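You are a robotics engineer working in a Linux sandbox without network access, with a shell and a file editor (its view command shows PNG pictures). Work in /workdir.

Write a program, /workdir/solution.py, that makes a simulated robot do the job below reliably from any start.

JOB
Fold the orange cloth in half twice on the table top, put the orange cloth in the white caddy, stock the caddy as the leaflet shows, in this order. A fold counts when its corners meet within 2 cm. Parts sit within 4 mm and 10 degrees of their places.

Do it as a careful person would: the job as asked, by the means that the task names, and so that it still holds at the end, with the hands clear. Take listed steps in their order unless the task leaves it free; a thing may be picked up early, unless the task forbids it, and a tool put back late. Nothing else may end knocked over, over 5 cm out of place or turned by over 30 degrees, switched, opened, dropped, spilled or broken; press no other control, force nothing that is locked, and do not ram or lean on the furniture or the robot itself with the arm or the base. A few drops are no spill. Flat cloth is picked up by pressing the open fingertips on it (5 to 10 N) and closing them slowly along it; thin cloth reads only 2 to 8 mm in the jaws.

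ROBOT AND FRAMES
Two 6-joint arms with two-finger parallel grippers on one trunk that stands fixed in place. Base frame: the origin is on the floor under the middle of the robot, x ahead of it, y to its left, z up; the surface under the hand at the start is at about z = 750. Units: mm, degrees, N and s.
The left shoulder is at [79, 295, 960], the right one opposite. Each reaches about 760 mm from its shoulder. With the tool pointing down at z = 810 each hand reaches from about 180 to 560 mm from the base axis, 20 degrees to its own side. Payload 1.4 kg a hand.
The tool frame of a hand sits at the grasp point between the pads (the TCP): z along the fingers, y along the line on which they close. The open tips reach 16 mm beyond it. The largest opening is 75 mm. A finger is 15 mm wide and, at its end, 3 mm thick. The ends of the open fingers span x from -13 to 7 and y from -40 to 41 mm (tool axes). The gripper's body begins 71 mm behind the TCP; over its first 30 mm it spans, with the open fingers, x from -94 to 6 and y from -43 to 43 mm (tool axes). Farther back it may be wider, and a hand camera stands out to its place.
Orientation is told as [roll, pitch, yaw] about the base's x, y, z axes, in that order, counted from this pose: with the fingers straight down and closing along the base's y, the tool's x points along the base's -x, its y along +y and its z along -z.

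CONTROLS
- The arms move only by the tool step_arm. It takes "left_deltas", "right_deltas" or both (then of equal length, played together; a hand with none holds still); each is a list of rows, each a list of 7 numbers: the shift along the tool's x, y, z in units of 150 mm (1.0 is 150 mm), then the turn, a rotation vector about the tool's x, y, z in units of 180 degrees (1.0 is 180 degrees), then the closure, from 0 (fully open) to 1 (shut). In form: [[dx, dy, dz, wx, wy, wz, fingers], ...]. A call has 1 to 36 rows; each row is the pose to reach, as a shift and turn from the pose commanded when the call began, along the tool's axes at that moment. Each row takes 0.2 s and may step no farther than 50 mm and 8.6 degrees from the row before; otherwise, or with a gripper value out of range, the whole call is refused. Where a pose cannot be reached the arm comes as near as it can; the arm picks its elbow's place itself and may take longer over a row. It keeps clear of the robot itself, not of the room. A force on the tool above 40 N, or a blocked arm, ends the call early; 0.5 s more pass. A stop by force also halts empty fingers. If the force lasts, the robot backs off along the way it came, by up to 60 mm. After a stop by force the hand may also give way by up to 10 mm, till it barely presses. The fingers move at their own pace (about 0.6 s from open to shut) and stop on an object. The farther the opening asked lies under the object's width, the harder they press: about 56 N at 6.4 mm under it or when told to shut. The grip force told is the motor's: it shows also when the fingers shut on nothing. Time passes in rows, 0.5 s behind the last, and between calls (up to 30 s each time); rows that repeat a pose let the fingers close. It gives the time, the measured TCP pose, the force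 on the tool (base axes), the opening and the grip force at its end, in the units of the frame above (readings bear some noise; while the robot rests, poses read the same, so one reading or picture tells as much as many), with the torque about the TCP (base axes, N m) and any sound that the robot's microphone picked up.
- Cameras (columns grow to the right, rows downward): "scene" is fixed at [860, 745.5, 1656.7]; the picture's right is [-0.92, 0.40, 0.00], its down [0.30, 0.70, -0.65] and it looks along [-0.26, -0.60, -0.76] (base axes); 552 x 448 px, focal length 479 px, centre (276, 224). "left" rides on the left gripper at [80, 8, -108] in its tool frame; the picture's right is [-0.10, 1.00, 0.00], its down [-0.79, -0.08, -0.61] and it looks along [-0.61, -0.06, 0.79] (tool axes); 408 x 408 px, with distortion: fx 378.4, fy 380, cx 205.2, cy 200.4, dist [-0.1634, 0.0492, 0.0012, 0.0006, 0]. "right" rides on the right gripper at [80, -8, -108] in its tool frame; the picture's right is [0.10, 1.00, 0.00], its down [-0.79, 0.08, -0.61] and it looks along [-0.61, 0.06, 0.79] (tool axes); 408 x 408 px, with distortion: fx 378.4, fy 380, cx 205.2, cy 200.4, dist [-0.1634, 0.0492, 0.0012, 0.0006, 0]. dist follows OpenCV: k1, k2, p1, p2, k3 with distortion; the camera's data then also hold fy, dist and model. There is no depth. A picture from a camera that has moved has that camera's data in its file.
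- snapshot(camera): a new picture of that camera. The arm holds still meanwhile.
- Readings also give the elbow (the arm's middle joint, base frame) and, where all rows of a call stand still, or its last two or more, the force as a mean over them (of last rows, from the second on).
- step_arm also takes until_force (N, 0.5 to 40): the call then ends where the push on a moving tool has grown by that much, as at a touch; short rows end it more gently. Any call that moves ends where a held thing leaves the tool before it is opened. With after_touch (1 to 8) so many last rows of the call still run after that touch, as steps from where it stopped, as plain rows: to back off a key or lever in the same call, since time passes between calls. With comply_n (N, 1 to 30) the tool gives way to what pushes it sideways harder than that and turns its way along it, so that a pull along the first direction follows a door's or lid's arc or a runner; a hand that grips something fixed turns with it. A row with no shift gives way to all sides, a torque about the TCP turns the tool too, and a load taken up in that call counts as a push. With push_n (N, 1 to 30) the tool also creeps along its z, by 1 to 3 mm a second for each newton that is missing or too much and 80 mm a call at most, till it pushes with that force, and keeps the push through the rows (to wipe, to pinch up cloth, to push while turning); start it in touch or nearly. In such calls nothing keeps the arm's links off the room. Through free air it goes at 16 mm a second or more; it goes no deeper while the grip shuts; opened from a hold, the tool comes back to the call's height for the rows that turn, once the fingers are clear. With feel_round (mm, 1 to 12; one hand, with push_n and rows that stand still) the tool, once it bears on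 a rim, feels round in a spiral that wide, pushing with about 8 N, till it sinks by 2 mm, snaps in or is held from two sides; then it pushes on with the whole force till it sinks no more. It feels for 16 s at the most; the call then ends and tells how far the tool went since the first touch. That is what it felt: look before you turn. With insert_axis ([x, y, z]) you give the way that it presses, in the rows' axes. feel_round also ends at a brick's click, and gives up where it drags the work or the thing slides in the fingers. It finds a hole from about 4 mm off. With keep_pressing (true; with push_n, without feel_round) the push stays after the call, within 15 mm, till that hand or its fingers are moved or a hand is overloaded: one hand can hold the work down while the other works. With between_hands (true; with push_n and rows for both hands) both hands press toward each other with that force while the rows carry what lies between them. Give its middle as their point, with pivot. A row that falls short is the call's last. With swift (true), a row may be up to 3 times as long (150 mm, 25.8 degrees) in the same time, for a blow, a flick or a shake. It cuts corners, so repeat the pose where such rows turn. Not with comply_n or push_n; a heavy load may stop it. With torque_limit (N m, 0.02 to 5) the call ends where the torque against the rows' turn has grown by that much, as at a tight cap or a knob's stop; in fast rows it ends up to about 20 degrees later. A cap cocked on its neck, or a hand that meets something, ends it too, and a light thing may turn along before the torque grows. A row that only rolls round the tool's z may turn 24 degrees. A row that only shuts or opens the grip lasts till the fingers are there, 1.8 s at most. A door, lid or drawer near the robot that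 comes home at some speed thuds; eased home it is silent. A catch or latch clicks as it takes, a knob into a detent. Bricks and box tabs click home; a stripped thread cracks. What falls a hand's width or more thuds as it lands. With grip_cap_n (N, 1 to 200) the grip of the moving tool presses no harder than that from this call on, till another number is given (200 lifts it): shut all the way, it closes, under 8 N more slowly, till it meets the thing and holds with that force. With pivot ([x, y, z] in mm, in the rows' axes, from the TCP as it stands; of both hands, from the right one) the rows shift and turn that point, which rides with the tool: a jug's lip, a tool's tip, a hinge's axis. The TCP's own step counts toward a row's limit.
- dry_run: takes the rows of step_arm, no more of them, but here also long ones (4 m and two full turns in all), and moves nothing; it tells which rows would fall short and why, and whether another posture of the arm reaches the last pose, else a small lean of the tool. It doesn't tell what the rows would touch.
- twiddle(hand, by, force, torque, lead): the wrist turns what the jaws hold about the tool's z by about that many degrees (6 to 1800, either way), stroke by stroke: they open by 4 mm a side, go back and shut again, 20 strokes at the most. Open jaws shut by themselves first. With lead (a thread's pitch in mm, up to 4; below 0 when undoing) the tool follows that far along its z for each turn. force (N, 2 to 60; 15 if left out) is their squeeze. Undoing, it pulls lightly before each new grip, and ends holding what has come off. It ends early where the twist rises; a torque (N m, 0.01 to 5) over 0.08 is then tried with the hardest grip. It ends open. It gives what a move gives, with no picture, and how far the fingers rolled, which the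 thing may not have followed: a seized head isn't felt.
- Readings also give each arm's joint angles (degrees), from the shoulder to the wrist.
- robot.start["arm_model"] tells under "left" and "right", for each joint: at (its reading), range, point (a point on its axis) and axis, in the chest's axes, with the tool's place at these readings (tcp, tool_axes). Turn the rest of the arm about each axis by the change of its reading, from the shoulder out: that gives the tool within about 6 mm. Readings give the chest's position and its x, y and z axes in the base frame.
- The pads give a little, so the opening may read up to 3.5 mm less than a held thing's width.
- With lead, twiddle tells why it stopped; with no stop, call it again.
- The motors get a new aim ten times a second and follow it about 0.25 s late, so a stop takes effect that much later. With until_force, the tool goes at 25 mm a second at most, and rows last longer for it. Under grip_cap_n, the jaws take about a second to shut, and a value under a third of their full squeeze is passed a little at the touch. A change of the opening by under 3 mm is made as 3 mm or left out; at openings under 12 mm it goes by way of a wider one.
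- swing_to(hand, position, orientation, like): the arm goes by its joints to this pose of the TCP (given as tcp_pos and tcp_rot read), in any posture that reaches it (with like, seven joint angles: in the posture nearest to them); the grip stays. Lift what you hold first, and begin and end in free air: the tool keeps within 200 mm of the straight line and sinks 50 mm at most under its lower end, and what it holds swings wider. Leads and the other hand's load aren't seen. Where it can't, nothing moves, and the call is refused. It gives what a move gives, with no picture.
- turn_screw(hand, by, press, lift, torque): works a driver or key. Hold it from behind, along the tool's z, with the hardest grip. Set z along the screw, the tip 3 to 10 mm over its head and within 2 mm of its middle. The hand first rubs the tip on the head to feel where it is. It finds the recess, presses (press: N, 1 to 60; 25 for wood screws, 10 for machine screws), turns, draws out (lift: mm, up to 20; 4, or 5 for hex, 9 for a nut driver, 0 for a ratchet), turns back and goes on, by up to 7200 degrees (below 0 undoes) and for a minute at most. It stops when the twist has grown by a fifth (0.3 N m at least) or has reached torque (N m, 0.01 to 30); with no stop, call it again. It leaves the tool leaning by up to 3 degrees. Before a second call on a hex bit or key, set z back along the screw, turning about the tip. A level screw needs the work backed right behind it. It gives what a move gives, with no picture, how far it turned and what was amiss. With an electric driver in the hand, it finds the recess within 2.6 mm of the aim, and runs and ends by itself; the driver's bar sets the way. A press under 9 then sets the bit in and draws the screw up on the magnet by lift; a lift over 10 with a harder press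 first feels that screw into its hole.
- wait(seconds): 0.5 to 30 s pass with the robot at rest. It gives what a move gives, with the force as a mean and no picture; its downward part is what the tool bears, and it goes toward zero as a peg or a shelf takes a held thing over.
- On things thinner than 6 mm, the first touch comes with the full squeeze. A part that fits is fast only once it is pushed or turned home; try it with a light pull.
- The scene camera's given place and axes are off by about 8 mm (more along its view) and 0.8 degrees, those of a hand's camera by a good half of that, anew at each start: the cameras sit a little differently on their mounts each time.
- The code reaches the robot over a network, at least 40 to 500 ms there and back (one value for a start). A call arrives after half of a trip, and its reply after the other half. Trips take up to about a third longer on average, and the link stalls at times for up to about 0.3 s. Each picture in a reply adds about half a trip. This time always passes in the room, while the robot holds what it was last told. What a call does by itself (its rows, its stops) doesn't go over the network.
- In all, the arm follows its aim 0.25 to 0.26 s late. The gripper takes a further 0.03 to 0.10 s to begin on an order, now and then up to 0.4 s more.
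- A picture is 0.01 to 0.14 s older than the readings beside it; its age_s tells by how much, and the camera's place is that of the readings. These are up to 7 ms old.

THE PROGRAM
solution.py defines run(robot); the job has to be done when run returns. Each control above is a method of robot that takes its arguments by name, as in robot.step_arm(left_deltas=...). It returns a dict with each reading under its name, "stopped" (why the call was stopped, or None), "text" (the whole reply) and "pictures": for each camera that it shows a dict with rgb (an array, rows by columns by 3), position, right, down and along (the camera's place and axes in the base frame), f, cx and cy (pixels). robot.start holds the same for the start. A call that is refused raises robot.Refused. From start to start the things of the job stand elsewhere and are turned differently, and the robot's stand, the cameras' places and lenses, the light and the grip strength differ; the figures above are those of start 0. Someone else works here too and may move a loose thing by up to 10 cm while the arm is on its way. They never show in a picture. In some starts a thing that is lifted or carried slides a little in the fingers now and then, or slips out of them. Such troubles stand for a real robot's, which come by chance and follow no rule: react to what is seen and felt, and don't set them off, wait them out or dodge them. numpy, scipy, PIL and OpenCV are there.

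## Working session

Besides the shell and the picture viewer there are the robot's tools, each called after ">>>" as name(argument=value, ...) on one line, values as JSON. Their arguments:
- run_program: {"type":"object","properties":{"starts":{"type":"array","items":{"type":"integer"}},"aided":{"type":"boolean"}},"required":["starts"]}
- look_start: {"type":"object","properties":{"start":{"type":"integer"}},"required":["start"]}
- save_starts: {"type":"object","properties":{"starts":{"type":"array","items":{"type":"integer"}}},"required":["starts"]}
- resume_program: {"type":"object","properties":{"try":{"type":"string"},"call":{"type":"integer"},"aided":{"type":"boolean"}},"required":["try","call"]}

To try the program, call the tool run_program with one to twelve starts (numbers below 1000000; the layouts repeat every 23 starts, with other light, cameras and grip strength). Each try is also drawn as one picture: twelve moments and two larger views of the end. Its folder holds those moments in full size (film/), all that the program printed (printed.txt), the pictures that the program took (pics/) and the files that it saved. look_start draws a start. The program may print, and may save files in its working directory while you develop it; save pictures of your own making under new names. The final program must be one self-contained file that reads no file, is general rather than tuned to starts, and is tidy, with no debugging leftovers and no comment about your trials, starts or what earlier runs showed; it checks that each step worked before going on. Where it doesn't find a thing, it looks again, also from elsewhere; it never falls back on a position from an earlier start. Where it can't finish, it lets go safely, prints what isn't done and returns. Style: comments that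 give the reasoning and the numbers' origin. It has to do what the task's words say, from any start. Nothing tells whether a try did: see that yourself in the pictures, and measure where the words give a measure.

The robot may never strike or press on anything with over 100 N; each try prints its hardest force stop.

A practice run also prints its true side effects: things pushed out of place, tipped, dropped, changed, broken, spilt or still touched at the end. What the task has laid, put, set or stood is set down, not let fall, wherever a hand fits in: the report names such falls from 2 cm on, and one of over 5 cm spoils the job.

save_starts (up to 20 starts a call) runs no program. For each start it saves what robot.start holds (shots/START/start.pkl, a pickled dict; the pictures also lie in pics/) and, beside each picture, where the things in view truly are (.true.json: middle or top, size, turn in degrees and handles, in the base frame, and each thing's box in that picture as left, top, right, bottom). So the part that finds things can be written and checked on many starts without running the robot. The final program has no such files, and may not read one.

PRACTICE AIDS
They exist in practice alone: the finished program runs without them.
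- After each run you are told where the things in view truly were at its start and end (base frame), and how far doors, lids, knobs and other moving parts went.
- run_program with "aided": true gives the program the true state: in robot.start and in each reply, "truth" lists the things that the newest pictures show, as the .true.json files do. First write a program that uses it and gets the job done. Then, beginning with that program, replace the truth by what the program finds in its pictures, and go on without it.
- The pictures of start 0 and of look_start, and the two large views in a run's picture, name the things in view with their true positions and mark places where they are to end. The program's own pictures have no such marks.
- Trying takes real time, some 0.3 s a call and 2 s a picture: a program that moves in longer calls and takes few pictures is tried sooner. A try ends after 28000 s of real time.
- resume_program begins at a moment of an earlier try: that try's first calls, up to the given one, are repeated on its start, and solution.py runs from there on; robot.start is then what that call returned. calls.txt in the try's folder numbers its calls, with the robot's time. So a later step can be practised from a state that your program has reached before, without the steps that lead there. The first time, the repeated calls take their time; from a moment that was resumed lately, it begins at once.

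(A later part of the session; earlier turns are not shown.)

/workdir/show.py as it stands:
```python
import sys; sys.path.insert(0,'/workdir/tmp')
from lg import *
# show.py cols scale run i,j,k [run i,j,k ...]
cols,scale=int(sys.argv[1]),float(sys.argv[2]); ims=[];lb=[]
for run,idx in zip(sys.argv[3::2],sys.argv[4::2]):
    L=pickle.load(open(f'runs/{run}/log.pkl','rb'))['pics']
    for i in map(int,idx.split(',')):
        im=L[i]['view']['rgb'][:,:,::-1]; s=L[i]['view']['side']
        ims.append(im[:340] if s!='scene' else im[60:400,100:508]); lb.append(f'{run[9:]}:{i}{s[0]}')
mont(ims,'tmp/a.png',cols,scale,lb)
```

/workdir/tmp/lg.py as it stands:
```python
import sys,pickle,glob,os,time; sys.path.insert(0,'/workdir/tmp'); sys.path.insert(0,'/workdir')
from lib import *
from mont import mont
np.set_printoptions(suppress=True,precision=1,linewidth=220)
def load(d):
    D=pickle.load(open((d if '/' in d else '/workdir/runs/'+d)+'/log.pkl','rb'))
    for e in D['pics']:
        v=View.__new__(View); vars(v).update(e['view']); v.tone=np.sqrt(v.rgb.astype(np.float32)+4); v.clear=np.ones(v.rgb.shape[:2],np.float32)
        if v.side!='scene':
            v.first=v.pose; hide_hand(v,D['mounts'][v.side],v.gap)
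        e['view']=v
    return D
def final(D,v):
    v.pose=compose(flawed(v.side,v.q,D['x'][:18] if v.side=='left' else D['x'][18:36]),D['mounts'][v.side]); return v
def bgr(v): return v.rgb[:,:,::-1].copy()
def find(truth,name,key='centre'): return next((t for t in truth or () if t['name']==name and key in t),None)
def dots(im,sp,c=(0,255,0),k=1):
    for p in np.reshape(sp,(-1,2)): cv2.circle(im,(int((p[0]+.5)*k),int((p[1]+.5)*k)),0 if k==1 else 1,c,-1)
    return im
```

>>> run_program(starts=[2300,2304,2305,2306,2307,2309,2311,2313,2314,2316,2319,2321], aided=true)

```text
start 2300: the program ran to its end; ended at 112 s after 63 calls; force stops 0; side effects: kit cloth on the floor; kit spray is still touched; picture: runs/025_start2300/film.png
truly, at the start (base frame, mm): orange cloth middle [488.0, 83.0, 754.0], its own corners [[494.0, 257.0, 754.0], [314.0, 86.0, 753.0], [494.0, -81.0, 753.0], [648.0, 70.0, 753.0]], 97% lying open; table top top [885.0, 37.0, 750.0], turned -45.0 degrees; white caddy top [723.0, 281.0, 754.0], turned -135.0 degrees; sealed blue spray middle [315.0, 48.0, 814.0], turned -55.0 degrees; small refill bottle middle [352.0, -32.0, 800.0], turned -54.0 degrees; small water bottle middle [290.0, -35.0, 800.0], turned -44.0 degrees; orange funnel middle [390.0, -91.0, 787.0], turned -54.0 degrees; neck brush middle [336.0, -130.0, 812.0], turned -54.0 degrees; wiping cloth middle [429.0, -272.0, 760.0], its own corners [[439.0, -219.0, 753.0], [548.0, -248.0, 753.0], [481.0, -316.0, 760.0], [297.0, -264.0, 767.0]], 65% lying open; bottle carton lid middle [569.0, -457.0, 878.0], turned to -0.0 degrees (shut 0.0, open 150.0); kit board middle [329.0, -55.0, 769.0], turned -144.0 degrees; bottle carton middle [576.0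, -449.0, 814.0], turned -45.0 degrees; sponge middle [580.0, -99.0, 766.0]
truly, at the end (base frame, mm): orange cloth middle [431.0, 195.0, 10.0], its own corners [[540.0, 272.0, 5.0], [426.0, 140.0, 3.0], [359.0, 47.0, 3.0], [556.0, 177.0, 3.0]], 58% lying open; white caddy top [528.0, 127.0, 754.0], turned 139.0 degrees; sealed blue spray middle [315.0, 48.0, 816.0], turned -53.0 degrees; small refill bottle middle [352.0, -32.0, 800.0], turned -54.0 degrees; small water bottle middle [290.0, -35.0, 800.0], turned -44.0 degrees; orange funnel middle [390.0, -91.0, 787.0], turned -54.0 degrees; kit board middle [329.0, -55.0, 769.0], turned -144.0 degrees; white caddy middle [510.0, 105.0, 768.0], turned 139.0 degrees; sponge middle [580.0, -99.0, 766.0]; wiping cloth middle [429.0, -272.0, 760.0], its own corners [[439.0, -219.0, 753.0], [548.0, -248.0, 753.0], [481.0, -316.0, 760.0], [297.0, -264.0, 767.0]], 65% lying open; bottle carton lid middle [569.0, -457.0, 878.0], turned to -0.0 degrees (shut 0.0, open 150.0); small funnel middle [665.0, -7.0, 784.0], turned -45.0 degrees; bottle carton middle [576.0, -449.0, 814.0], turned -45.0 degrees; black spray button middle [740.0, -101.0, 863.0], slid to -0.0 (shut 0.0, open 6.0); sprayer middle [740.0, -101.0, 806.0], turned -5.0 degrees
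truly, parts that move: bottle carton lid turns from 0 (shut) to 150 (open) degrees: -0 at the start, -0 to -0 on the way, -0 at the end; black spray button slides from 0 (shut) to 6 (open) mm: -0 at the start, -0 to -0 on the way, -0 at the end
found 48 drawn 100 CRASH Trouble('the spray did not come along')

start 2304: the program ran to its end; ended at 206 s after 107 calls; force stops 0; side effects: kit cloth on the floor; picture: runs/025_start2304/film.png
truly, at the start (base frame, mm): orange cloth middle [479.0, -26.0, 754.0], its own corners [[483.0, 149.0, 754.0], [305.0, -25.0, 753.0], [487.0, -190.0, 753.0], [639.0, -37.0, 753.0]], 97% lying open; white caddy top [688.0, 175.0, 754.0], turned -135.0 degrees; sealed blue spray middle [271.0, -231.0, 814.0], turned -171.0 degrees; small refill bottle middle [380.0, -70.0, 771.0], turned 67.0 degrees; small water bottle middle [293.0, -160.0, 800.0], turned -35.0 degrees; orange funnel middle [374.0, -209.0, 787.0], turned -44.0 degrees; neck brush middle [328.0, -257.0, 812.0], turned -44.0 degrees; kit board middle [308.0, -184.0, 769.0], turned -134.0 degrees; wiping cloth middle [394.0, -378.0, 760.0], its own corners [[404.0, -325.0, 753.0], [512.0, -355.0, 753.0], [445.0, -422.0, 760.0], [262.0, -370.0, 767.0]], 65% lying open; sponge middle [544.0, -205.0, 766.0]; small funnel middle [629.0, -113.0, 784.0], turned -45.0 degrees; black spray button middle [705.0, -207.0, 863.0], slid to -0.0 (shut 0.0, open 6.0); label middle [599.0, -369.0, 751.0], turned -45.0 degrees
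truly, at the end (base frame, mm): orange cloth middle [364.0, 95.0, 15.0], its own corners [[500.0, 163.0, 3.0], [343.0, 29.0, 8.0], [274.0, -31.0, 3.0], [458.0, 118.0, 4.0]], 36% lying open; white caddy top [494.0, 15.0, 754.0], turned 140.0 degrees; sealed blue spray middle [523.0, -180.0, 798.0], turned -104.0 degrees; small refill bottle middle [245.0, -173.0, 800.0], turned -77.0 degrees; small water bottle middle [293.0, -160.0, 800.0], turned -35.0 degrees; orange funnel middle [374.0, -209.0, 787.0], turned -44.0 degrees; neck brush middle [328.0, -257.0, 812.0], turned -44.0 degrees; white caddy middle [476.0, -6.0, 768.0], turned 140.0 degrees; sponge middle [547.0, -206.0, 766.0]; small funnel middle [629.0, -113.0, 784.0], turned -45.0 degrees; kit board middle [308.0, -184.0, 769.0], turned -134.0 degrees; black spray button middle [705.0, -207.0, 863.0], slid to -0.0 (shut 0.0, open 6.0); sprayer middle [705.0, -207.0, 806.0], turned -5.0 degrees; spray bottle middle [705.0, -207.0, 798.0], turned -5.0 degrees; wiping cloth middle [394.0, -378.0, 760.0], its own corners [[404.0, -325.0, 753.0], [512.0, -355.0, 753.0], [445.0, -422.0, 760.0], [262.0, -370.0, 767.0]], 65% lying open; dust cap middle [739.0, -282.0, 862.0], turned -115.0 degrees
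truly, parts that move: black spray button slides from 0 (shut) to 6 (open) mm: -0 at the start, -0 to -0 on the way, -0 at the end; bottle carton lid turns from 0 (shut) to 150 (open) degrees: -0 at the start, -0 to -0 on the way, -0 at the end; white spray button slides from 0 (shut) to 6 (open) mm: -0 at the start, -0 to -0 on the way, -0 at the end
found 78 up 114 drawn 171 CRASH Trouble('the spray does not sit in its hole: None')

start 2305: the program ran to its end; ended at 73 s after 39 calls; force stops 0; side effects: none; picture: runs/025_start2305/film.png
truly, at the start (base frame, mm): orange cloth middle [558.0, 140.0, 754.0], its own corners [[559.0, 314.0, 754.0], [383.0, 138.0, 753.0], [567.0, -24.0, 753.0], [717.0, 130.0, 753.0]], 96% lying open; table top top [920.0, 72.0, 750.0], turned -45.0 degrees; white caddy top [759.0, 316.0, 754.0], turned -135.0 degrees; sealed blue spray middle [339.0, -68.0, 814.0], turned -49.0 degrees; small refill bottle middle [432.0, 66.0, 768.0], turned -51.0 degrees; small water bottle middle [283.0, 43.0, 794.0], turned 125.0 degrees; orange funnel middle [480.0, -43.0, 781.0], turned 58.0 degrees; neck brush middle [383.0, -123.0, 812.0], turned -49.0 degrees; bottle carton lid middle [604.0, -421.0, 878.0], turned to -0.0 degrees (shut 0.0, open 150.0); wiping cloth middle [465.0, -237.0, 760.0], its own corners [[475.0, -183.0, 753.0], [583.0, -213.0, 753.0], [516.0, -281.0, 760.0], [332.0, -229.0, 767.0]], 65% lying open; bottle carton middle [612.0, -413.0, 814.0], turned -45.0 degrees; kit board middle [370.0, -49.0, 769.0], turned -139.0 degrees
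truly, at the end (base frame, mm): orange cloth middle [555.0, 133.0, 754.0], its own corners [[542.0, 306.0, 754.0], [383.0, 115.0, 753.0], [569.0, -27.0, 753.0], [718.0, 137.0, 753.0]], 96% lying open; table top top [920.0, 72.0, 750.0], turned -45.0 degrees; white caddy top [759.0, 316.0, 754.0], turned -135.0 degrees; sealed blue spray middle [339.0, -68.0, 814.0], turned -49.0 degrees; small refill bottle middle [275.0, -126.0, 794.0], turned -53.0 degrees; small water bottle middle [283.0, 43.0, 794.0], turned 125.0 degrees; orange funnel middle [480.0, -43.0, 781.0], turned 58.0 degrees; neck brush middle [383.0, -123.0, 812.0], turned -49.0 degrees; kit board middle [370.0, -49.0, 769.0], turned -139.0 degrees; wiping cloth middle [465.0, -237.0, 760.0], its own corners [[475.0, -183.0, 753.0], [583.0, -213.0, 753.0], [516.0, -281.0, 760.0], [332.0, -229.0, 767.0]], 65% lying open; bottle carton lid middle [604.0, -421.0, 878.0], turned to -0.0 degrees (shut 0.0, open 150.0); bottle carton middle [612.0, -413.0, 814.0], turned -45.0 degrees; sponge middle [615.0, -63.0, 766.0]; label middle [670.0, -227.0, 751.0], turned -45.0 degrees; label backing card middle [700.0, -233.0, 750.0], turned -45.0 degrees; label middle [706.0, -263.0, 751.0], turned -45.0 degrees
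truly, parts that move: bottle carton lid turns from 0 (shut) to 150 (open) degrees: -0 at the start, -0 to -0 on the way, -0 at the end; black spray button slides from 0 (shut) to 6 (open) mm: -0 at the start, -0 to -0 on the way, -0 at the end; white spray button slides from 0 (shut) to 6 (open) mm: -0 at the start, -0 to -0 on the way, -0 at the end
found 42 up 73 CRASH Trouble('the right arm cannot reach [ 350. -314.  993.]')

start 2306: the program ran to its end; ended at 72 s after 36 calls; force stops 0; side effects: none; picture: runs/025_start2306/film.png
truly, at the start (base frame, mm): orange cloth middle [478.0, -71.0, 754.0], its own corners [[350.0, 47.0, 754.0], [361.0, -201.0, 753.0], [605.0, -175.0, 753.0], [592.0, 41.0, 753.0]], 98% lying open; white caddy top [513.0, 210.0, 754.0], turned -90.0 degrees; sealed blue spray middle [421.0, -174.0, 770.0], turned -22.0 degrees; small refill bottle middle [478.0, -268.0, 800.0], turned 135.0 degrees; small water bottle middle [395.0, -330.0, 800.0], turned -136.0 degrees; orange funnel middle [543.0, -312.0, 787.0], turned -12.0 degrees; neck brush middle [529.0, -376.0, 812.0], turned -12.0 degrees; kit board middle [474.0, -325.0, 769.0], turned -102.0 degrees; sponge middle [680.0, -160.0, 766.0]; wiping cloth middle [696.0, -389.0, 760.0], its own corners [[666.0, -344.0, 753.0], [763.0, -289.0, 753.0], [763.0, -384.0, 760.0], [597.0, -477.0, 767.0]], 65% lying open; white caddy middle [541.0, 210.0, 768.0], turned -90.0 degrees
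truly, at the end (base frame, mm): orange cloth middle [478.0, -71.0, 754.0], its own corners [[350.0, 47.0, 754.0], [361.0, -201.0, 753.0], [605.0, -175.0, 753.0], [592.0, 41.0, 753.0]], 98% lying open; white caddy top [513.0, 210.0, 754.0], turned -90.0 degrees; sealed blue spray middle [421.0, -174.0, 770.0], turned -22.0 degrees; small refill bottle middle [478.0, -268.0, 800.0], turned 135.0 degrees; small water bottle middle [395.0, -330.0, 800.0], turned -136.0 degrees; orange funnel middle [543.0, -312.0, 787.0], turned -12.0 degrees; neck brush middle [529.0, -376.0, 812.0], turned -12.0 degrees; kit board middle [474.0, -325.0, 769.0], turned -102.0 degrees
truly, parts that move: black spray button slides from 0 (shut) to 6 (open) mm: -0 at the start, -0 to -0 on the way, -0 at the end
CRASH Trouble('not found: spray')

start 2307: the program ran to its end; ended at 192 s after 98 calls; force stops 0; side effects: kit cloth on the floor; kit spray is still touched; picture: runs/025_start2307/film.png
truly, at the start (base frame, mm): orange cloth middle [549.0, 127.0, 754.0], its own corners [[557.0, 301.0, 754.0], [375.0, 132.0, 753.0], [553.0, -37.0, 753.0], [708.0, 112.0, 753.0]], 98% lying open; table top top [920.0, 72.0, 750.0], turned -45.0 degrees; white caddy top [759.0, 316.0, 754.0], turned -135.0 degrees; sealed blue spray middle [251.0, -78.0, 766.0], turned 121.0 degrees; small refill bottle middle [365.0, -24.0, 800.0], turned 66.0 degrees; small water bottle middle [318.0, 21.0, 800.0], turned 43.0 degrees; orange funnel middle [461.0, -35.0, 787.0], turned 46.0 degrees; neck brush middle [389.0, -107.0, 812.0], turned -59.0 degrees; bottle carton lid middle [604.0, -421.0, 878.0], turned to -0.0 degrees (shut 0.0, open 150.0); wiping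 cloth middle [465.0, -237.0, 760.0], its own corners [[475.0, -183.0, 753.0], [583.0, -213.0, 753.0], [516.0, -281.0, 760.0], [332.0, -229.0, 767.0]], 65% lying open; kit board middle [388.0, -32.0, 769.0], turned -149.0 degrees; bottle carton middle [612.0, -413.0, 814.0], turned -45.0 degrees; sponge middle [615.0, -63.0, 766.0]
truly, at the end (base frame, mm): table top top [920.0, 72.0, 750.0], turned -45.0 degrees; sealed blue spray middle [243.0, -24.0, 811.0], turned -102.0 degrees; small refill bottle middle [365.0, -24.0, 800.0], turned 66.0 degrees; small water bottle middle [318.0, 21.0, 800.0], turned 43.0 degrees; orange funnel middle [461.0, -35.0, 787.0], turned 46.0 degrees; neck brush middle [389.0, -107.0, 812.0], turned -59.0 degrees; kit board middle [388.0, -32.0, 769.0], turned -149.0 degrees; white caddy middle [548.0, 136.0, 768.0], turned 139.0 degrees; wiping cloth middle [465.0, -237.0, 760.0], its own corners [[475.0, -183.0, 753.0], [583.0, -213.0, 753.0], [516.0, -281.0, 760.0], [332.0, -229.0, 767.0]], 65% lying open; sponge middle [615.0, -63.0, 766.0]; bottle carton lid middle [604.0, -421.0, 878.0], turned to -0.0 degrees (shut 0.0, open 150.0); bottle carton middle [612.0, -413.0, 814.0], turned -45.0 degrees
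truly, parts that move: bottle carton lid turns from 0 (shut) to 150 (open) degrees: -0 at the start, -0 to -0 on the way, -0 at the end; black spray button slides from 0 (shut) to 6 (open) mm: -0 at the start, -0 to -0 on the way, -0 at the end; white spray button slides from 0 (shut) to 6 (open) mm: -0 at the start, -0 to -0 on the way, -0 at the end
found 48 up 117 drawn 179 CRASH Trouble('the spray did not come along')

start 2309: the program ran to its end; ended at 238 s after 123 calls; force stops 1, the hardest at 40 N; side effects: kit cloth on the floor; kit spray is still touched; picture: runs/025_start2309/film.png
truly, at the start (base frame, mm): orange cloth middle [517.0, 28.0, 754.0], its own corners [[529.0, 202.0, 754.0], [343.0, 37.0, 753.0], [517.0, -136.0, 753.0], [676.0, 10.0, 753.0]], 98% lying open; white caddy top [723.0, 210.0, 754.0], turned -135.0 degrees; sealed blue spray middle [203.0, -200.0, 765.0], turned -42.0 degrees; small refill bottle middle [307.0, -188.0, 800.0], turned -32.0 degrees; small water bottle middle [320.0, -59.0, 800.0], turned -45.0 degrees; orange funnel middle [456.0, -165.0, 781.0], turned 49.0 degrees; neck brush middle [353.0, -209.0, 812.0], turned -45.0 degrees; kit board middle [334.0, -136.0, 769.0], turned -135.0 degrees; wiping cloth middle [429.0, -343.0, 760.0], its own corners [[439.0, -290.0, 753.0], [548.0, -319.0, 753.0], [480.0, -387.0, 760.0], [297.0, -335.0, 767.0]], 65% lying open; bottle carton lid middle [569.0, -527.0, 878.0], turned to -0.0 degrees (shut 0.0, open 150.0); bottle carton middle [576.0, -520.0, 814.0], turned -45.0 degrees; sponge middle [580.0, -170.0, 766.0]
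truly, at the end (base frame, mm): orange cloth middle [350.0, 83.0, 14.0], its own corners [[480.0, 185.0, 3.0], [336.0, 30.0, 3.0], [264.0, -46.0, 3.0], [425.0, 71.0, 5.0]], 40% lying open; white caddy top [534.0, 48.0, 754.0], turned 139.0 degrees; sealed blue spray middle [520.0, -109.0, 849.0], turned -2.0 degrees; small refill bottle middle [310.0, -103.0, 774.0], turned 111.0 degrees; small water bottle middle [320.0, -57.0, 800.0], turned -44.0 degrees; orange funnel middle [456.0, -165.0, 781.0], turned 49.0 degrees; neck brush middle [353.0, -209.0, 812.0], turned -45.0 degrees; sponge middle [580.0, -170.0, 766.0]; white caddy middle [515.0, 27.0, 768.0], turned 139.0 degrees; small funnel middle [665.0, -78.0, 784.0], turned -45.0 degrees; kit board middle [334.0, -136.0, 769.0], turned -135.0 degrees; sprayer middle [740.0, -172.0, 806.0], turned -5.0 degrees; black spray button middle [740.0, -172.0, 863.0], slid to -0.0 (shut 0.0, open 6.0); dust cap middle [740.0, -172.0, 862.0], turned -5.0 degrees; spray bottle middle [740.0, -172.0, 798.0], turned -5.0 degrees; label middle [659.0, -309.0, 751.0], turned -45.0 degrees
truly, parts that move: bottle carton lid turns from 0 (shut) to 150 (open) degrees: -0 at the start, -0 to -0 on the way, -0 at the end; black spray button slides from 0 (shut) to 6 (open) mm: -0 at the start, -0 to -0 on the way, -0 at the end
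found 47 up 129 drawn 183 CRASH Trouble('the spray does not enter its hole')

start 2311: the program ran to its end; ended at 145 s after 75 calls; force stops 1, the hardest at 51 N; side effects: none; picture: runs/025_start2311/film.png
truly, at the start (base frame, mm): orange cloth middle [515.0, 10.0, 754.0], its own corners [[518.0, 184.0, 754.0], [340.0, 11.0, 753.0], [523.0, -154.0, 753.0], [674.0, -1.0, 753.0]], 97% lying open; white caddy top [723.0, 210.0, 754.0], turned -135.0 degrees; sealed blue spray middle [201.0, -201.0, 765.0], turned -36.0 degrees; small refill bottle middle [344.0, -117.0, 800.0], turned -44.0 degrees; small water bottle middle [272.0, -90.0, 800.0], turned -44.0 degrees; orange funnel middle [334.0, -37.0, 781.0], turned -57.0 degrees; neck brush middle [345.0, -216.0, 812.0], turned -44.0 degrees; kit board middle [325.0, -143.0, 769.0], turned -134.0 degrees; wiping cloth middle [429.0, -343.0, 760.0], its own corners [[439.0, -290.0, 753.0], [548.0, -319.0, 753.0], [480.0, -387.0, 760.0], [297.0, -335.0, 767.0]], 65% lying open; sponge middle [580.0, -170.0, 766.0]; small funnel middle [665.0, -78.0, 784.0], turned -45.0 degrees; label middle [635.0, -333.0, 751.0], turned -45.0 degrees; label middle [659.0, -309.0, 751.0], turned -45.0 degrees; black spray button middle [740.0, -172.0, 863.0], slid to -0.0 (shut 0.0, open 6.0)
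truly, at the end (base frame, mm): orange cloth middle [514.0, 9.0, 754.0], its own corners [[512.0, 181.0, 754.0], [341.0, 4.0, 753.0], [514.0, -153.0, 753.0], [676.0, 1.0, 753.0]], 96% lying open; white caddy top [723.0, 210.0, 754.0], turned -135.0 degrees; sealed blue spray middle [360.0, -66.0, 768.0], turned 92.0 degrees; small refill bottle middle [341.0, -117.0, 800.0], turned -36.0 degrees; small water bottle middle [392.0, -171.0, 832.0], turned -45.0 degrees; orange funnel middle [302.0, -18.0, 765.0], turned -156.0 degrees; neck brush middle [347.0, -214.0, 812.0], turned -53.0 degrees; kit board middle [326.0, -143.0, 769.0], turned -134.0 degrees; wiping cloth middle [429.0, -343.0, 760.0], its own corners [[439.0, -290.0, 753.0], [548.0, -319.0, 753.0], [480.0, -387.0, 760.0], [297.0, -335.0, 767.0]], 65% lying open; sponge middle [580.0, -170.0, 766.0]; label middle [635.0, -333.0, 751.0], turned -45.0 degrees; small funnel middle [665.0, -78.0, 784.0], turned -45.0 degrees; label middle [659.0, -309.0, 751.0], turned -45.0 degrees; label backing card middle [665.0, -339.0, 750.0], turned -45.0 degrees; label middle [671.0, -369.0, 751.0], turned -45.0 degrees; black spray button middle [740.0, -172.0, 863.0], slid to -0.0 (shut 0.0, open 6.0)
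truly, parts that move: black spray button slides from 0 (shut) to 6 (open) mm: -0 at the start, -0 to -0 on the way, -0 at the end; bottle carton lid turns from 0 (shut) to 150 (open) degrees: -0 at the start, -0 to -0 on the way, -0 at the end; white spray button slides from 0 (shut) to 6 (open) mm: -0 at the start, -0 to -0 on the way, -0 at the end
found 43 CRASH Trouble('the spray does not stand')

start 2313: the program ran to its end; ended at 191 s after 98 calls; force stops 0; side effects: kit cloth on the floor; picture: runs/025_start2313/film.png
truly, at the start (base frame, mm): orange cloth middle [431.0, 324.0, 754.0], its own corners [[313.0, 452.0, 754.0], [304.0, 204.0, 753.0], [550.0, 210.0, 753.0], [554.0, 426.0, 753.0]], 97% lying open; white caddy top [463.0, 610.0, 754.0], turned -90.0 degrees; sealed blue spray middle [443.0, 43.0, 814.0], turned -4.0 degrees; small refill bottle middle [372.0, 26.0, 800.0], turned 86.0 degrees; small water bottle middle [452.0, 207.0, 771.0], turned 172.0 degrees; orange funnel middle [518.0, 102.0, 787.0], turned -4.0 degrees; neck brush middle [512.0, 36.0, 812.0], turned -4.0 degrees; white caddy middle [491.0, 610.0, 768.0], turned -90.0 degrees; small funnel middle [625.0, 365.0, 784.0], turned 0.0 degrees; sponge middle [630.0, 240.0, 766.0]
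truly, at the end (base frame, mm): orange cloth middle [287.0, 339.0, 14.0], its own corners [[251.0, 496.0, 4.0], [348.0, 359.0, 3.0], [264.0, 177.0, 3.0], [377.0, 321.0, 3.0]], 41% lying open; white caddy top [436.0, 343.0, 754.0], turned -178.0 degrees; sealed blue spray middle [536.0, 221.0, 812.0], turned -7.0 degrees; small refill bottle middle [372.0, 26.0, 800.0], turned 86.0 degrees; small water bottle middle [396.0, 107.0, 800.0], turned 72.0 degrees; orange funnel middle [518.0, 102.0, 787.0], turned -4.0 degrees; neck brush middle [512.0, 36.0, 812.0], turned -4.0 degrees; white caddy middle [437.0, 315.0, 768.0], turned -178.0 degrees; sponge middle [630.0, 240.0, 766.0]; kit board middle [451.0, 79.0, 769.0], turned -94.0 degrees; small funnel middle [625.0, 365.0, 784.0], turned 0.0 degrees; sprayer middle [745.0, 352.0, 806.0], turned 40.0 degrees; wiping cloth middle [646.0, 11.0, 760.0], its own corners [[616.0, 56.0, 753.0], [713.0, 111.0, 753.0], [713.0, 16.0, 760.0], [547.0, -77.0, 767.0]], 65% lying open; spray bottle middle [745.0, 352.0, 798.0], turned 40.0 degrees; label middle [784.0, 197.0, 751.0], turned 0.0 degrees; label middle [784.0, 163.0, 751.0], turned 0.0 degrees
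truly, parts that move: black spray button slides from 0 (shut) to 6 (open) mm: -0 at the start, -0 to -0 on the way, -0 at the end
found 56 up 88 drawn 144 CRASH Trouble('the spray does not sit in its hole: (np.float64(1.7693952105132196), np.float64(4.846657043709797))')

start 2314: the program ran to its end; ended at 301 s after 168 calls; force stops 3, the hardest at 40 N; side effects: kit cloth on the floor; kit spray is still touched; picture: runs/025_start2314/film.png
truly, at the start (base frame, mm): orange cloth middle [521.0, 100.0, 754.0], its own corners [[519.0, 275.0, 754.0], [348.0, 95.0, 753.0], [535.0, -63.0, 753.0], [681.0, 94.0, 753.0]], 98% lying open; white caddy top [723.0, 281.0, 754.0], turned -135.0 degrees; sealed blue spray middle [346.0, 117.0, 766.0], turned -29.0 degrees; small refill bottle middle [340.0, -6.0, 800.0], turned 72.0 degrees; small water bottle middle [247.0, -164.0, 768.0], turned -43.0 degrees; orange funnel middle [452.0, -83.0, 781.0], turned 141.0 degrees; neck brush middle [353.0, -138.0, 812.0], turned -45.0 degrees; kit board middle [334.0, -65.0, 769.0], turned -135.0 degrees; wiping cloth middle [429.0, -272.0, 760.0], its own corners [[439.0, -219.0, 753.0], [548.0, -249.0, 753.0], [480.0, -316.0, 760.0], [297.0, -264.0, 767.0]], 65% lying open; sponge middle [580.0, -99.0, 766.0]; label middle [635.0, -263.0, 751.0], turned -45.0 degrees; small funnel middle [665.0, -7.0, 784.0], turned -45.0 degrees; label middle [659.0, -239.0, 751.0], turned -45.0 degrees; bottle carton lid middle [569.0, -457.0, 878.0], turned to -0.0 degrees (shut 0.0, open 150.0); black spray button middle [740.0, -101.0, 863.0], slid to -0.0 (shut 0.0, open 6.0); label backing card middle [665.0, -269.0, 750.0], turned -45.0 degrees
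truly, at the end (base frame, mm): orange cloth middle [451.0, 217.0, 13.0], its own corners [[561.0, 315.0, 5.0], [416.0, 178.0, 3.0], [330.0, 110.0, 3.0], [462.0, 268.0, 26.0]], 42% lying open; white caddy top [534.0, 131.0, 754.0], turned 139.0 degrees; sealed blue spray middle [520.0, -17.0, 850.0], turned -127.0 degrees; small refill bottle middle [340.0, -6.0, 800.0], turned 72.0 degrees; small water bottle middle [232.0, -111.0, 794.0], turned 117.0 degrees; orange funnel middle [452.0, -83.0, 781.0], turned 141.0 degrees; neck brush middle [353.0, -138.0, 812.0], turned -45.0 degrees; sponge middle [580.0, -99.0, 766.0]; white caddy middle [516.0, 110.0, 768.0], turned 139.0 degrees; small funnel middle [665.0, -7.0, 784.0], turned -45.0 degrees; kit board middle [334.0, -65.0, 769.0], turned -135.0 degrees; sprayer middle [740.0, -101.0, 806.0], turned -5.0 degrees; black spray button middle [740.0, -101.0, 863.0], slid to -0.0 (shut 0.0, open 6.0); dust cap middle [740.0, -101.0, 862.0], turned -5.0 degrees; spray bottle middle [740.0, -101.0, 798.0], turned -5.0 degrees; label middle [659.0, -239.0, 751.0], turned -45.0 degrees
truly, parts that move: bottle carton lid turns from 0 (shut) to 150 (open) degrees: -0 at the start, -0 to -0 on the way, -0 at the end; black spray button slides from 0 (shut) to 6 (open) mm: -0 at the start, -0 to -0 on the way, -0 at the end; white spray button slides from 0 (shut) to 6 (open) mm: -0 at the start, -0 to -0 on the way, -0 at the end
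found 56 up 90 up 190 drawn 248 CRASH Trouble('the spray does not enter its hole')

start 2316: the program ran to its end; ended at 325 s after 175 calls; force stops 0; side effects: kit cloth on the floor; kit funnel is still touched; picture: runs/025_start2316/film.png
truly, at the start (base frame, mm): orange cloth middle [487.0, -78.0, 754.0], its own corners [[488.0, 96.0, 754.0], [312.0, -79.0, 753.0], [497.0, -242.0, 753.0], [647.0, -88.0, 753.0]], 99% lying open; table top top [850.0, -140.0, 750.0], turned -45.0 degrees; white caddy top [688.0, 104.0, 754.0], turned -135.0 degrees; sealed blue spray middle [280.0, -300.0, 814.0], turned 26.0 degrees; small refill bottle middle [400.0, -157.0, 771.0], turned -50.0 degrees; small water bottle middle [271.0, -150.0, 800.0], turned 146.0 degrees; orange funnel middle [370.0, -273.0, 787.0], turned -48.0 degrees; neck brush middle [322.0, -318.0, 812.0], turned -48.0 degrees; kit board middle [306.0, -244.0, 769.0], turned -138.0 degrees; wiping cloth middle [394.0, -449.0, 760.0], its own corners [[404.0, -396.0, 753.0], [512.0, -425.0, 753.0], [445.0, -493.0, 760.0], [262.0, -441.0, 767.0]], 65% lying open; sponge middle [545.0, -276.0, 766.0]; small funnel middle [629.0, -184.0, 784.0], turned -45.0 degrees; spray bottle middle [705.0, -278.0, 798.0], turned -5.0 degrees
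truly, at the end (base frame, mm): orange cloth middle [342.0, 45.0, 18.0], its own corners [[455.0, 152.0, 34.0], [410.0, 25.0, 10.0], [231.0, -57.0, 9.0], [264.0, 34.0, 3.0]], 33% lying open; white caddy top [492.0, -56.0, 754.0], turned 139.0 degrees; sealed blue spray middle [481.0, -213.0, 812.0], turned -4.0 degrees; small refill bottle middle [445.0, -182.0, 798.0], turned -145.0 degrees; small water bottle middle [407.0, -149.0, 798.0], turned -112.0 degrees; orange funnel middle [369.0, -116.0, 831.0], turned -10.0 degrees; neck brush middle [323.0, -318.0, 812.0], turned -48.0 degrees; white caddy middle [474.0, -77.0, 768.0], turned 139.0 degrees; kit board middle [307.0, -244.0, 769.0], turned -138.0 degrees; sponge middle [545.0, -276.0, 766.0]; small funnel middle [629.0, -184.0, 784.0], turned -45.0 degrees; wiping cloth middle [394.0, -449.0, 760.0], its own corners [[404.0, -396.0, 753.0], [512.0, -425.0, 753.0], [445.0, -493.0, 760.0], [262.0, -441.0, 767.0]], 65% lying open; spray bottle middle [705.0, -278.0, 798.0], turned -5.0 degrees; label middle [623.0, -415.0, 751.0], turned -45.0 degrees; label middle [599.0, -439.0, 751.0], turned -45.0 degrees; label backing card middle [630.0, -445.0, 750.0], turned -45.0 degrees
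truly, parts that move: bottle carton lid turns from 0 (shut) to 150 (open) degrees: -0 at the start, -0 to -0 on the way, -0 at the end; black spray button slides from 0 (shut) to 6 (open) mm: -0 at the start, -0 to -0 on the way, -0 at the end
found 54 up 90 drawn 176 spr 208 ref 240 wat 271 CRASH Trouble('the funnel does not enter its hole')

start 2319: the program ran to its end; ended at 143 s after 81 calls; force stops 0; side effects: kit cloth on the floor; picture: runs/025_start2319/film.png
truly, at the start (base frame, mm): orange cloth middle [499.0, -45.0, 754.0], its own corners [[507.0, 129.0, 754.0], [324.0, -39.0, 753.0], [502.0, -210.0, 753.0], [658.0, -61.0, 753.0]], 98% lying open; table top top [885.0, -105.0, 750.0], turned -45.0 degrees; white caddy top [723.0, 139.0, 754.0], turned -135.0 degrees; sealed blue spray middle [342.0, -245.0, 814.0], turned 96.0 degrees; small refill bottle middle [280.0, -201.0, 800.0], turned -169.0 degrees; small water bottle middle [304.0, -123.0, 800.0], turned 76.0 degrees; orange funnel middle [376.0, -161.0, 787.0], turned -3.0 degrees; neck brush middle [375.0, -286.0, 812.0], turned -42.0 degrees; kit board middle [353.0, -214.0, 769.0], turned -132.0 degrees; wiping cloth middle [429.0, -414.0, 760.0], its own corners [[439.0, -360.0, 753.0], [548.0, -390.0, 753.0], [480.0, -458.0, 760.0], [297.0, -405.0, 767.0]], 65% lying open; sponge middle [580.0, -240.0, 766.0]; small funnel middle [665.0, -148.0, 784.0], turned -45.0 degrees; black spray button middle [740.0, -243.0, 863.0], slid to -0.0 (shut 0.0, open 6.0); label middle [635.0, -404.0, 751.0], turned -45.0 degrees; sprayer middle [740.0, -243.0, 806.0], turned -5.0 degrees; label middle [659.0, -380.0, 751.0], turned -45.0 degrees
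truly, at the end (base frame, mm): orange cloth middle [412.0, 69.0, 14.0], its own corners [[550.0, 93.0, 3.0], [379.0, -26.0, 3.0], [379.0, -54.0, 3.0], [488.0, 151.0, 27.0]], 41% lying open; table top top [885.0, -105.0, 750.0], turned -45.0 degrees; white caddy top [538.0, -13.0, 754.0], turned 139.0 degrees; sealed blue spray middle [528.0, -171.0, 812.0], turned 109.0 degrees; small refill bottle middle [280.0, -201.0, 800.0], turned -169.0 degrees; small water bottle middle [304.0, -123.0, 800.0], turned 76.0 degrees; orange funnel middle [376.0, -161.0, 787.0], turned -3.0 degrees; neck brush middle [375.0, -286.0, 812.0], turned -42.0 degrees; sponge middle [580.0, -240.0, 766.0]; white caddy middle [520.0, -34.0, 768.0], turned 139.0 degrees; small funnel middle [665.0, -148.0, 784.0], turned -45.0 degrees; kit board middle [353.0, -214.0, 769.0], turned -132.0 degrees; dust cap middle [740.0, -243.0, 862.0], turned -5.0 degrees; black spray button middle [740.0, -243.0, 863.0], slid to -0.0 (shut 0.0, open 6.0); sprayer middle [740.0, -243.0, 806.0], turned -5.0 degrees; spray bottle middle [740.0, -243.0, 798.0], turned -5.0 degrees
truly, parts that move: black spray button slides from 0 (shut) to 6 (open) mm: -0 at the start, -0 to -0 on the way, -0 at the end; bottle carton lid turns from 0 (shut) to 150 (open) degrees: -0 at the start, -0 to -0 on the way, -0 at the end; white spray button slides from 0 (shut) to 6 (open) mm: -0 at the start, -0 to -0 on the way, -0 at the end
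found 44 drawn 116 CRASH Trouble('the spray does not sit in its hole: (np.float64(6.091747840066481), np.float64(-5.5084563245142135))')

start 2321: the program ran to its end; ended at 296 s after 184 calls; force stops 0; side effects: kit cloth on the floor; kit brush is still touched; picture: runs/025_start2321/film.png
truly, at the start (base frame, mm): orange cloth middle [438.0, 331.0, 754.0], its own corners [[331.0, 468.0, 754.0], [302.0, 222.0, 753.0], [547.0, 208.0, 753.0], [569.0, 423.0, 753.0]], 98% lying open; table top top [750.0, 552.0, 750.0], turned 0.0 degrees; sealed blue spray middle [409.0, 36.0, 814.0], turned -172.0 degrees; small refill bottle middle [349.0, -34.0, 768.0], turned -6.0 degrees; small water bottle middle [334.0, 119.0, 800.0], turned 136.0 degrees; orange funnel middle [409.0, 130.0, 787.0], turned -18.0 degrees; neck brush middle [480.0, 51.0, 812.0], turned -1.0 degrees; kit board middle [415.0, 90.0, 769.0], turned -91.0 degrees; small funnel middle [625.0, 365.0, 784.0], turned 0.0 degrees; sponge middle [630.0, 240.0, 766.0]; white caddy middle [491.0, 610.0, 768.0], turned -90.0 degrees
truly, at the end (base frame, mm): table top top [750.0, 552.0, 750.0], turned 0.0 degrees; white caddy top [437.0, 345.0, 754.0], turned -178.0 degrees; sealed blue spray middle [536.0, 222.0, 812.0], turned -171.0 degrees; small refill bottle middle [487.0, 221.0, 798.0], turned -80.0 degrees; small water bottle middle [437.0, 219.0, 798.0], turned 136.0 degrees; orange funnel middle [381.0, 218.0, 785.0], turned -17.0 degrees; neck brush middle [334.0, 215.0, 854.0], turned -1.0 degrees; white caddy middle [438.0, 317.0, 768.0], turned -178.0 degrees; kit board middle [415.0, 90.0, 769.0], turned -91.0 degrees; sponge middle [630.0, 240.0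, 766.0]; small funnel middle [625.0, 365.0, 784.0], turned 0.0 degrees; wiping cloth middle [646.0, 11.0, 760.0], its own corners [[616.0, 56.0, 753.0], [713.0, 111.0, 753.0], [713.0, 16.0, 760.0], [547.0, -77.0, 767.0]], 65% lying open; black spray button middle [745.0, 352.0, 863.0], slid to -0.0 (shut 0.0, open 6.0); sprayer middle [745.0, 352.0, 806.0], turned 40.0 degrees; spray bottle middle [745.0, 352.0, 798.0], turned 40.0 degrees
truly, parts that move: black spray button slides from 0 (shut) to 6 (open) mm: -0 at the start, -0 to -0 on the way, -0 at the end; white spray button slides from 0 (shut) to 6 (open) mm: -0 at the start, -0 to -0 on the way, -0 at the end; bottle carton lid turns from 0 (shut) to 150 (open) degrees: -0 at the start, -0 to -0 on the way, -0 at the end
found 53 up 84 drawn 139 spr 172 ref 204 wat 234 fun 257 CRASH Trouble('the brush does not enter its hole')
```

```bash
cd /workdir && tail -22 runs/025_start2300/log.txt | head -14 | cut -c1-260; echo; grep -n -A40 "## plan ('spray\|## plan spray" runs/025_start2319/log.txt | grep -v "route\|Trace\|File\|\^\^" | cut -c1-170 | head -44
```

```text
 106.7 c59   go l 4 [451.5  50.8  46.7] e [ 0.3 -3.4 -0.2] [-0.4 -0.3 -0.2] F [-0.2 -0.6  1.2] gap 49.1  
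 107.7 c60   go l 2 [449.5  46.5  46.3] e [-1.1  0.8 -0.6] [0.2 0.6 0. ] F [ 0.4 -1.  -0.3] gap 49.1  
 108.6 c61   go l 2 [448.8  48.8  48.2] e [ 0.9 -0.2  1.2] [ 0. -0. -0.] F [ 0.4 -1.9  0. ] gap 49.1  
 110.5 c62   grip [('l', 0, 29.2)] {'grip_cap_n': 35} 
 112.3 c63   go l 6 [448.8  50.7  93.5] e [-0.2  0.2 -0.7] [ 0.1 -0.2 -0.2] F [-0.7  0.9  0.2] gap 18.3 stopped in row 6 (left hand): the held thing left the tool; the commanded pose is now the measured one 
 112.3 c63 Traceback (most recent call last):
  File "solution.py", line 1845, in run
    try: _run(Spy(robot))
         ~~~~^^^^^^^^^^^^
  File "solution.py", line 1838, in run
    for p in K.parts: attempt(K,p,St.stock); print(p.name[:3],round(NOW['t']),end=' ')
                      ~~~~~~~^^^^^^^^^^^^^^
  File "solution.py", line 1831, in attempt
    try: return f(part)

130: 116.1 c62 ## plan spray ('right', 13, array([-1.,  3., 57.]), array([351.9, 251.7,   4. ])) 0.1s
132- 119.0 c63   go r 9 [531.9 143.  133.2] e [-1.7  0.1  0.1] [0.3 0.3 1.5] F [-0.6 -0.4  0.9] gap 75.1  
133- 119.0 c64 PIC 15 right stock
134- 119.0 c64 ## check spray 0.43 [542.  167.7   1.5] [-2.2 -5.6 -2. ] 0.1s
135- 121.2 c65   go r 6 [542.8 162.5  57.1] e [-2.  -0.7  0.7] [-0.   0.1  0. ] F [0.6 0.8 1.3] gap 48.8  
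136- 122.6 c66   go r 4 [541.9 164.5  43.3] e [-1.5  1.2  0.5] [0.2 0.2 0.3] F [0.4 0.8 0.9] gap 48.8  
137- 123.7 c67   go r 2 [541.8 166.3  42.5] e [-0.2  0.  -0.3] [ 0.1 -0.1  0. ] F [-1.6  0.3  0.4] gap 48.8  
138- 125.7 c68   grip [('r', 0, 29.6)] {'grip_cap_n': 35} 
139- 127.6 c69   go r 6 [541.7 167.5  84.6] e [ 0.8  0.2 -1.5] [-0.  -0.2 -0. ] F [ 0.1  0.7 -2.5] gap 29.6  
141- 130.3 c70   go r 10 [350.5 249.3 110.3] e [-0.4  2.  -0.4] [ 0.7 -0.6  0. ] F [-4.1 -1.1 -1.4] gap 29.6  
142- 130.3 c71 PIC 16 right stock
143- 130.3 c71 ## in_hand spray [-1.2  0.2 -1.8] [-0.2 -2.1  0.1]  0.1s
144- 130.3 c71 see_caddy False 0.06s
145- 130.3 c71 ## sighted_seat spray None 0.1s
146- 132.1 c72   go r 4 [352.2 253.3  86.9] e [ 0.8 -1.2  1.3] [-0.  -0.4  0. ] F [-2.4  0.  -0.2] gap 29.6  
147- 132.1 c73 PIC 17 right stock
148- 132.1 c73 ## in_hand spray [ 0.1 -0.  -1.4] [-0.2 -0.8  0. ]  0.1s
149- 132.1 c73 see_caddy False 0.04s
150- 132.1 c73 ## sighted_seat spray None 0.0s
151- 133.5 c74   go r 2 [351.1 253.3  77.7] e [ 1.   0.1 -0.6] [ 0.1 -0.3  0.2] F [-3.8 -1.  -1.3] gap 29.6  
152- 135.4 c75   go r 6 [355.  251.2  57.2] e [-3.  -1.2 -1. ] [-0.1  0.9 -0. ] F [-0.9 -0.1 -0.5] gap 29.6  
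153- 137.0 c76   go r 5 [356.8 250.7  40. ] e [-1.8 -0.9  2.7] [-0.1  0.4 -0.4] F [2.4 0.5 4.7] gap 29.6  
154- 138.1 c77   go r 2 [356.7 250.5  40. ] e [-0.   0.2  0.1] [-0.1  0.  -0.1] F [1.5 0.1 3.7] gap 29.6  
155- 139.6 c78   grip [('r', np.float64(43.4), 43.7)]  
156- 141.3 c79   go r 5 [356.2 245.8  68.7] e [ 0.5 -0.5 -5.6] [-0.   0.3 -0.2] F [ 1.3  0.2 -1.1] gap 43.7  
157- 143.0 c80   go r 5 [350.9 238.4 141.7] e [ 4.8 -0.3  7.7] [ 0.3 -1.7 -0.2] F [-1.5 -0.6  0.1] gap 63.6  
158- 143.0 c81 PIC 18 right stock
159- 143.0 c81 see_caddy False 0.04s
160- 143.0 c81 ## sighted_seat spray None 0.0s
161- 143.0 c81 ## sits spray (np.float64(6.091747840066481), np.float64(-5.5084563245142135)) 0.1s
164-    try: _run(Spy(robot))
167-    for p in K.parts: attempt(K,p,St.stock); print(p.name[:3],round(NOW['t']),end=' ')
170-    try: return f(part)
```

```bash
cd /workdir && grep -h "sighted_seat\|## sits\|## in_hand" runs/025_start2321/log.txt runs/025_start2316/log.txt | cut -c8-100 | awk '{printf "%s | ", $0} END{print ""}' | cut -c1-3500; grep -h "grip \[" runs/025*/log.txt | grep cap_n | awk '{print $5,$6,$8}' | tr '\n' ' '; python show.py 4 0.85 025_start2319 15,16,17,18 025_start2321 $(grep PIC runs/025_start2321/log.txt | tail -9 | awk '{print $4}' | sed -n '1p;2p;6p;7p' | paste -sd,) 025_start2316 $(grep PIC runs/025_start2316/log.txt | tail -6 | awk '{print $4}' | head -4| paste -sd,)
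```

```text
c35 ## in_hand refill bottle [ 2.4  0.7 -1.2] [0.7 2.  0.7]  0.0s | c77 ## in_hand spray [-0.8 -0.8 -3. ] [ 0.3 -2.8 -0.1]  0.1s | c77 ## sighted_seat spray None 0.0s | c79 ## in_hand spray [ 0.1 -0.3 -0.5] [ 0.3 -0.3 -0.1]  0.1s | c79 ## sighted_seat spray None 0.0s | c90 ## sighted_seat spray None 0.1s | c90 ## sits spray (np.float64(1.8733220575299416), np.float64(2.598096901739723)) 0.1s | c100 ## in_hand refill bottle [ 2.5 -1.2 -3.6] [ 0.6 -1.3 -0.3]  0.1s | c100 ## sighted_seat refill bottle None 0.0s | c102 ## in_hand refill bottle [-0.  -0.1  0.1] [ 0.2  0.1 -0.1]  0.1s | c102 ## sighted_seat refill bottle None 0.0s | c112 ## sighted_seat refill bottle None 0.0s | c112 ## sits refill bottle (np.float64(3.1974157072959954), np.float64(-1.6096205909632317))  | c122 ## in_hand water bottle [-1.7 -0.8 -0.9] [ 0.3 -0.1 -0. ]  0.1s | c122 ## sighted_seat water bottle None 0.0s | c124 ## in_hand water bottle [-0.1 -0.2  0.1] [ 0.2 -0.1 -0. ]  0.1s | c124 ## sighted_seat water bottle None 0.0s | c135 ## sighted_seat water bottle None 0.0s | c135 ## sits water bottle (np.float64(2.216008143488696), np.float64(-4.16331893025972)) 0.1s | c143 ## in_hand funnel [ 1.2 -0.7  0.3] [-0.2 -0.8  0. ]  0.0s | c143 ## sighted_seat funnel None 0.1s | c145 ## in_hand funnel [ 0.3  0.4 -1.7] [ 0.  -0.2 -0. ]  0.0s | c145 ## sighted_seat funnel None 0.0s | c153 ## sighted_seat funnel None 0.0s | c153 ## sits funnel (np.float64(1.9385515166472953), np.float64(-4.0827872111285615)) 0.1s | c161 ## in_hand brush [-3.2 -1.3 -0. ] [-0.  -0.6  0. ]  0.0s | c161 ## sighted_seat brush None 0.0s | c163 ## in_hand brush [-4.7  0.1  0. ] [-0.   0.5  0. ]  0.0s | c163 ## sighted_seat brush None 0.0s | c168 ## in_hand brush [-1.4  0.  -2.3] [ 0.  -0.8 -0. ]  0.0s | c168 ## sighted_seat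 brush None 0.0s | c172 ## in_hand brush [2.6 0.1 2.9] [-0.  -0.8  0. ]  0.0s | c172 ## sighted_seat brush [-0.2 -1.1 -1.3] 0.1s | c178 ## in_hand brush [-1.3 -0.3 -3.6] [-0.  -0.9  0. ]  0.0s | c178 ## sighted_seat brush None 0.0s | c35 ## in_hand refill bottle [1.7 0.5 3.5] [-0.5  2.1  0.8]  0.0s | c90 ## in_hand spray [-1.6  0.1 -0.5] [-1.3 -2.3  0.3]  0.1s | c90 ## sighted_seat spray [-0.4  0.1  0.8] 0.1s | c92 ## in_hand spray [-0.   0.4 -1.1] [-0.4 -0.9  0.1]  0.1s | c92 ## sighted_seat spray [-0.5  0.3  0.5] 0.1s | c103 ## sighted_seat spray None 0.0s | c103 ## sits spray (np.float64(0.3379801470971626), np.float64(2.547625797260139)) 0.1s | c111 ## in_hand refill bottle [-1.  -0.6  1.1] [-0.1 -0.2 -0. ]  0.1s | c111 ## sighted_seat refill bottle [-0.4  0.2 -1. ] 0.1s | c113 ## in_hand refill bottle [-0.1 -0.3 -0.1] [ 0.2 -0.1  0. ]  0.1s | c113 ## sighted_seat refill bottle [-0.  -0.4  0.8] 0.1s | c123 ## sighted_seat refill bottle [ 0.2 -1.   2.2] 0.1s | c123 ## sits refill bottle (np.float64(3.1449311674412113), np.float64(-6.801241069946855)) 0 | c131 ## in_hand water bottle [-1.5 -0.7  1.2] [-0.2  0.   0. ]  0.1s | c131 ## sighted_seat water bottle [-1.2  0.7 -0.5] 0.1s | c133 ## in_hand water bottle [ 0.  -0.1 -0.1] [ 0.1 -0.1 -0. ]  0.1s | c133 ## sighted_seat water bottle None 0.0s | c141 ## sighted_seat water bottle [ 0.4 -0.8  0.6] 0.1s | c141 ## sits water bottle (np.float64(3.279054079080446), np.float64(-7.751264847995799)) 0.1 | c152 ## in_hand funnel [-0.6  0.5  0.6] [-0.3 -1.8  0. ]  0.1s | c152 ## sighted_seat funnel None 0.0s | c154 ## in_hand funnel [20.1 -0.5 -4.3] [-0.4 18.8  0.1]  0.1s | c154 ## sighted_seat funnel None 0.0s | c160 ## in_hand funnel [-26.3
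0, 3.5)] 200} 0, 29.2)] 35} 0, 34.3)] 35} 0, 3.3)] 200} 0, 29.3)] 35} 0, 34.5)] 35} 0, 30.0)] 35} 0, 29.2)] 35} 0, 3.7)] 200} 0, 3.7)] 200} 0, 30.0)] 35} 0, 29.6)] 35} 0, 29.9)] 35} 0, 3.7)] 200} 0, 29.2)] 35} 0, 34.6)] 35} 0, 29.4)] 35} 0, 29.7)] 35} 0, 34.8)] 35} 0, 3.5)] 200} 0, 29.6)] 35} 0, 30.2)] 35} 0, 41.0)] 35} 0, 41.9)] 35} 0, 47.4)] 35} 0, 34.6)] 35} 0, 34.6)] 35} 0, 3.5)] 200} 0, 29.8)] 35} 0, 35.2)] 35} 0, 3.6)] 200} 0, 3.6)] 200} 0, 29.6)] 35} 0, 34.4)] 35} 0, 34.4)] 35} 0, 44.4)] 15} 0, 3.7)] 200} 0, 3.3)] 200} 0, 29.6)] 35} 0, 34.8)] 35} 0, 3.8)] 200} 0, 29.6)] 35} 0, 34.4)] 35} 0, 34.4)] 35} 0, 44.2)] 15} 0, 11.6)] 35} 
```

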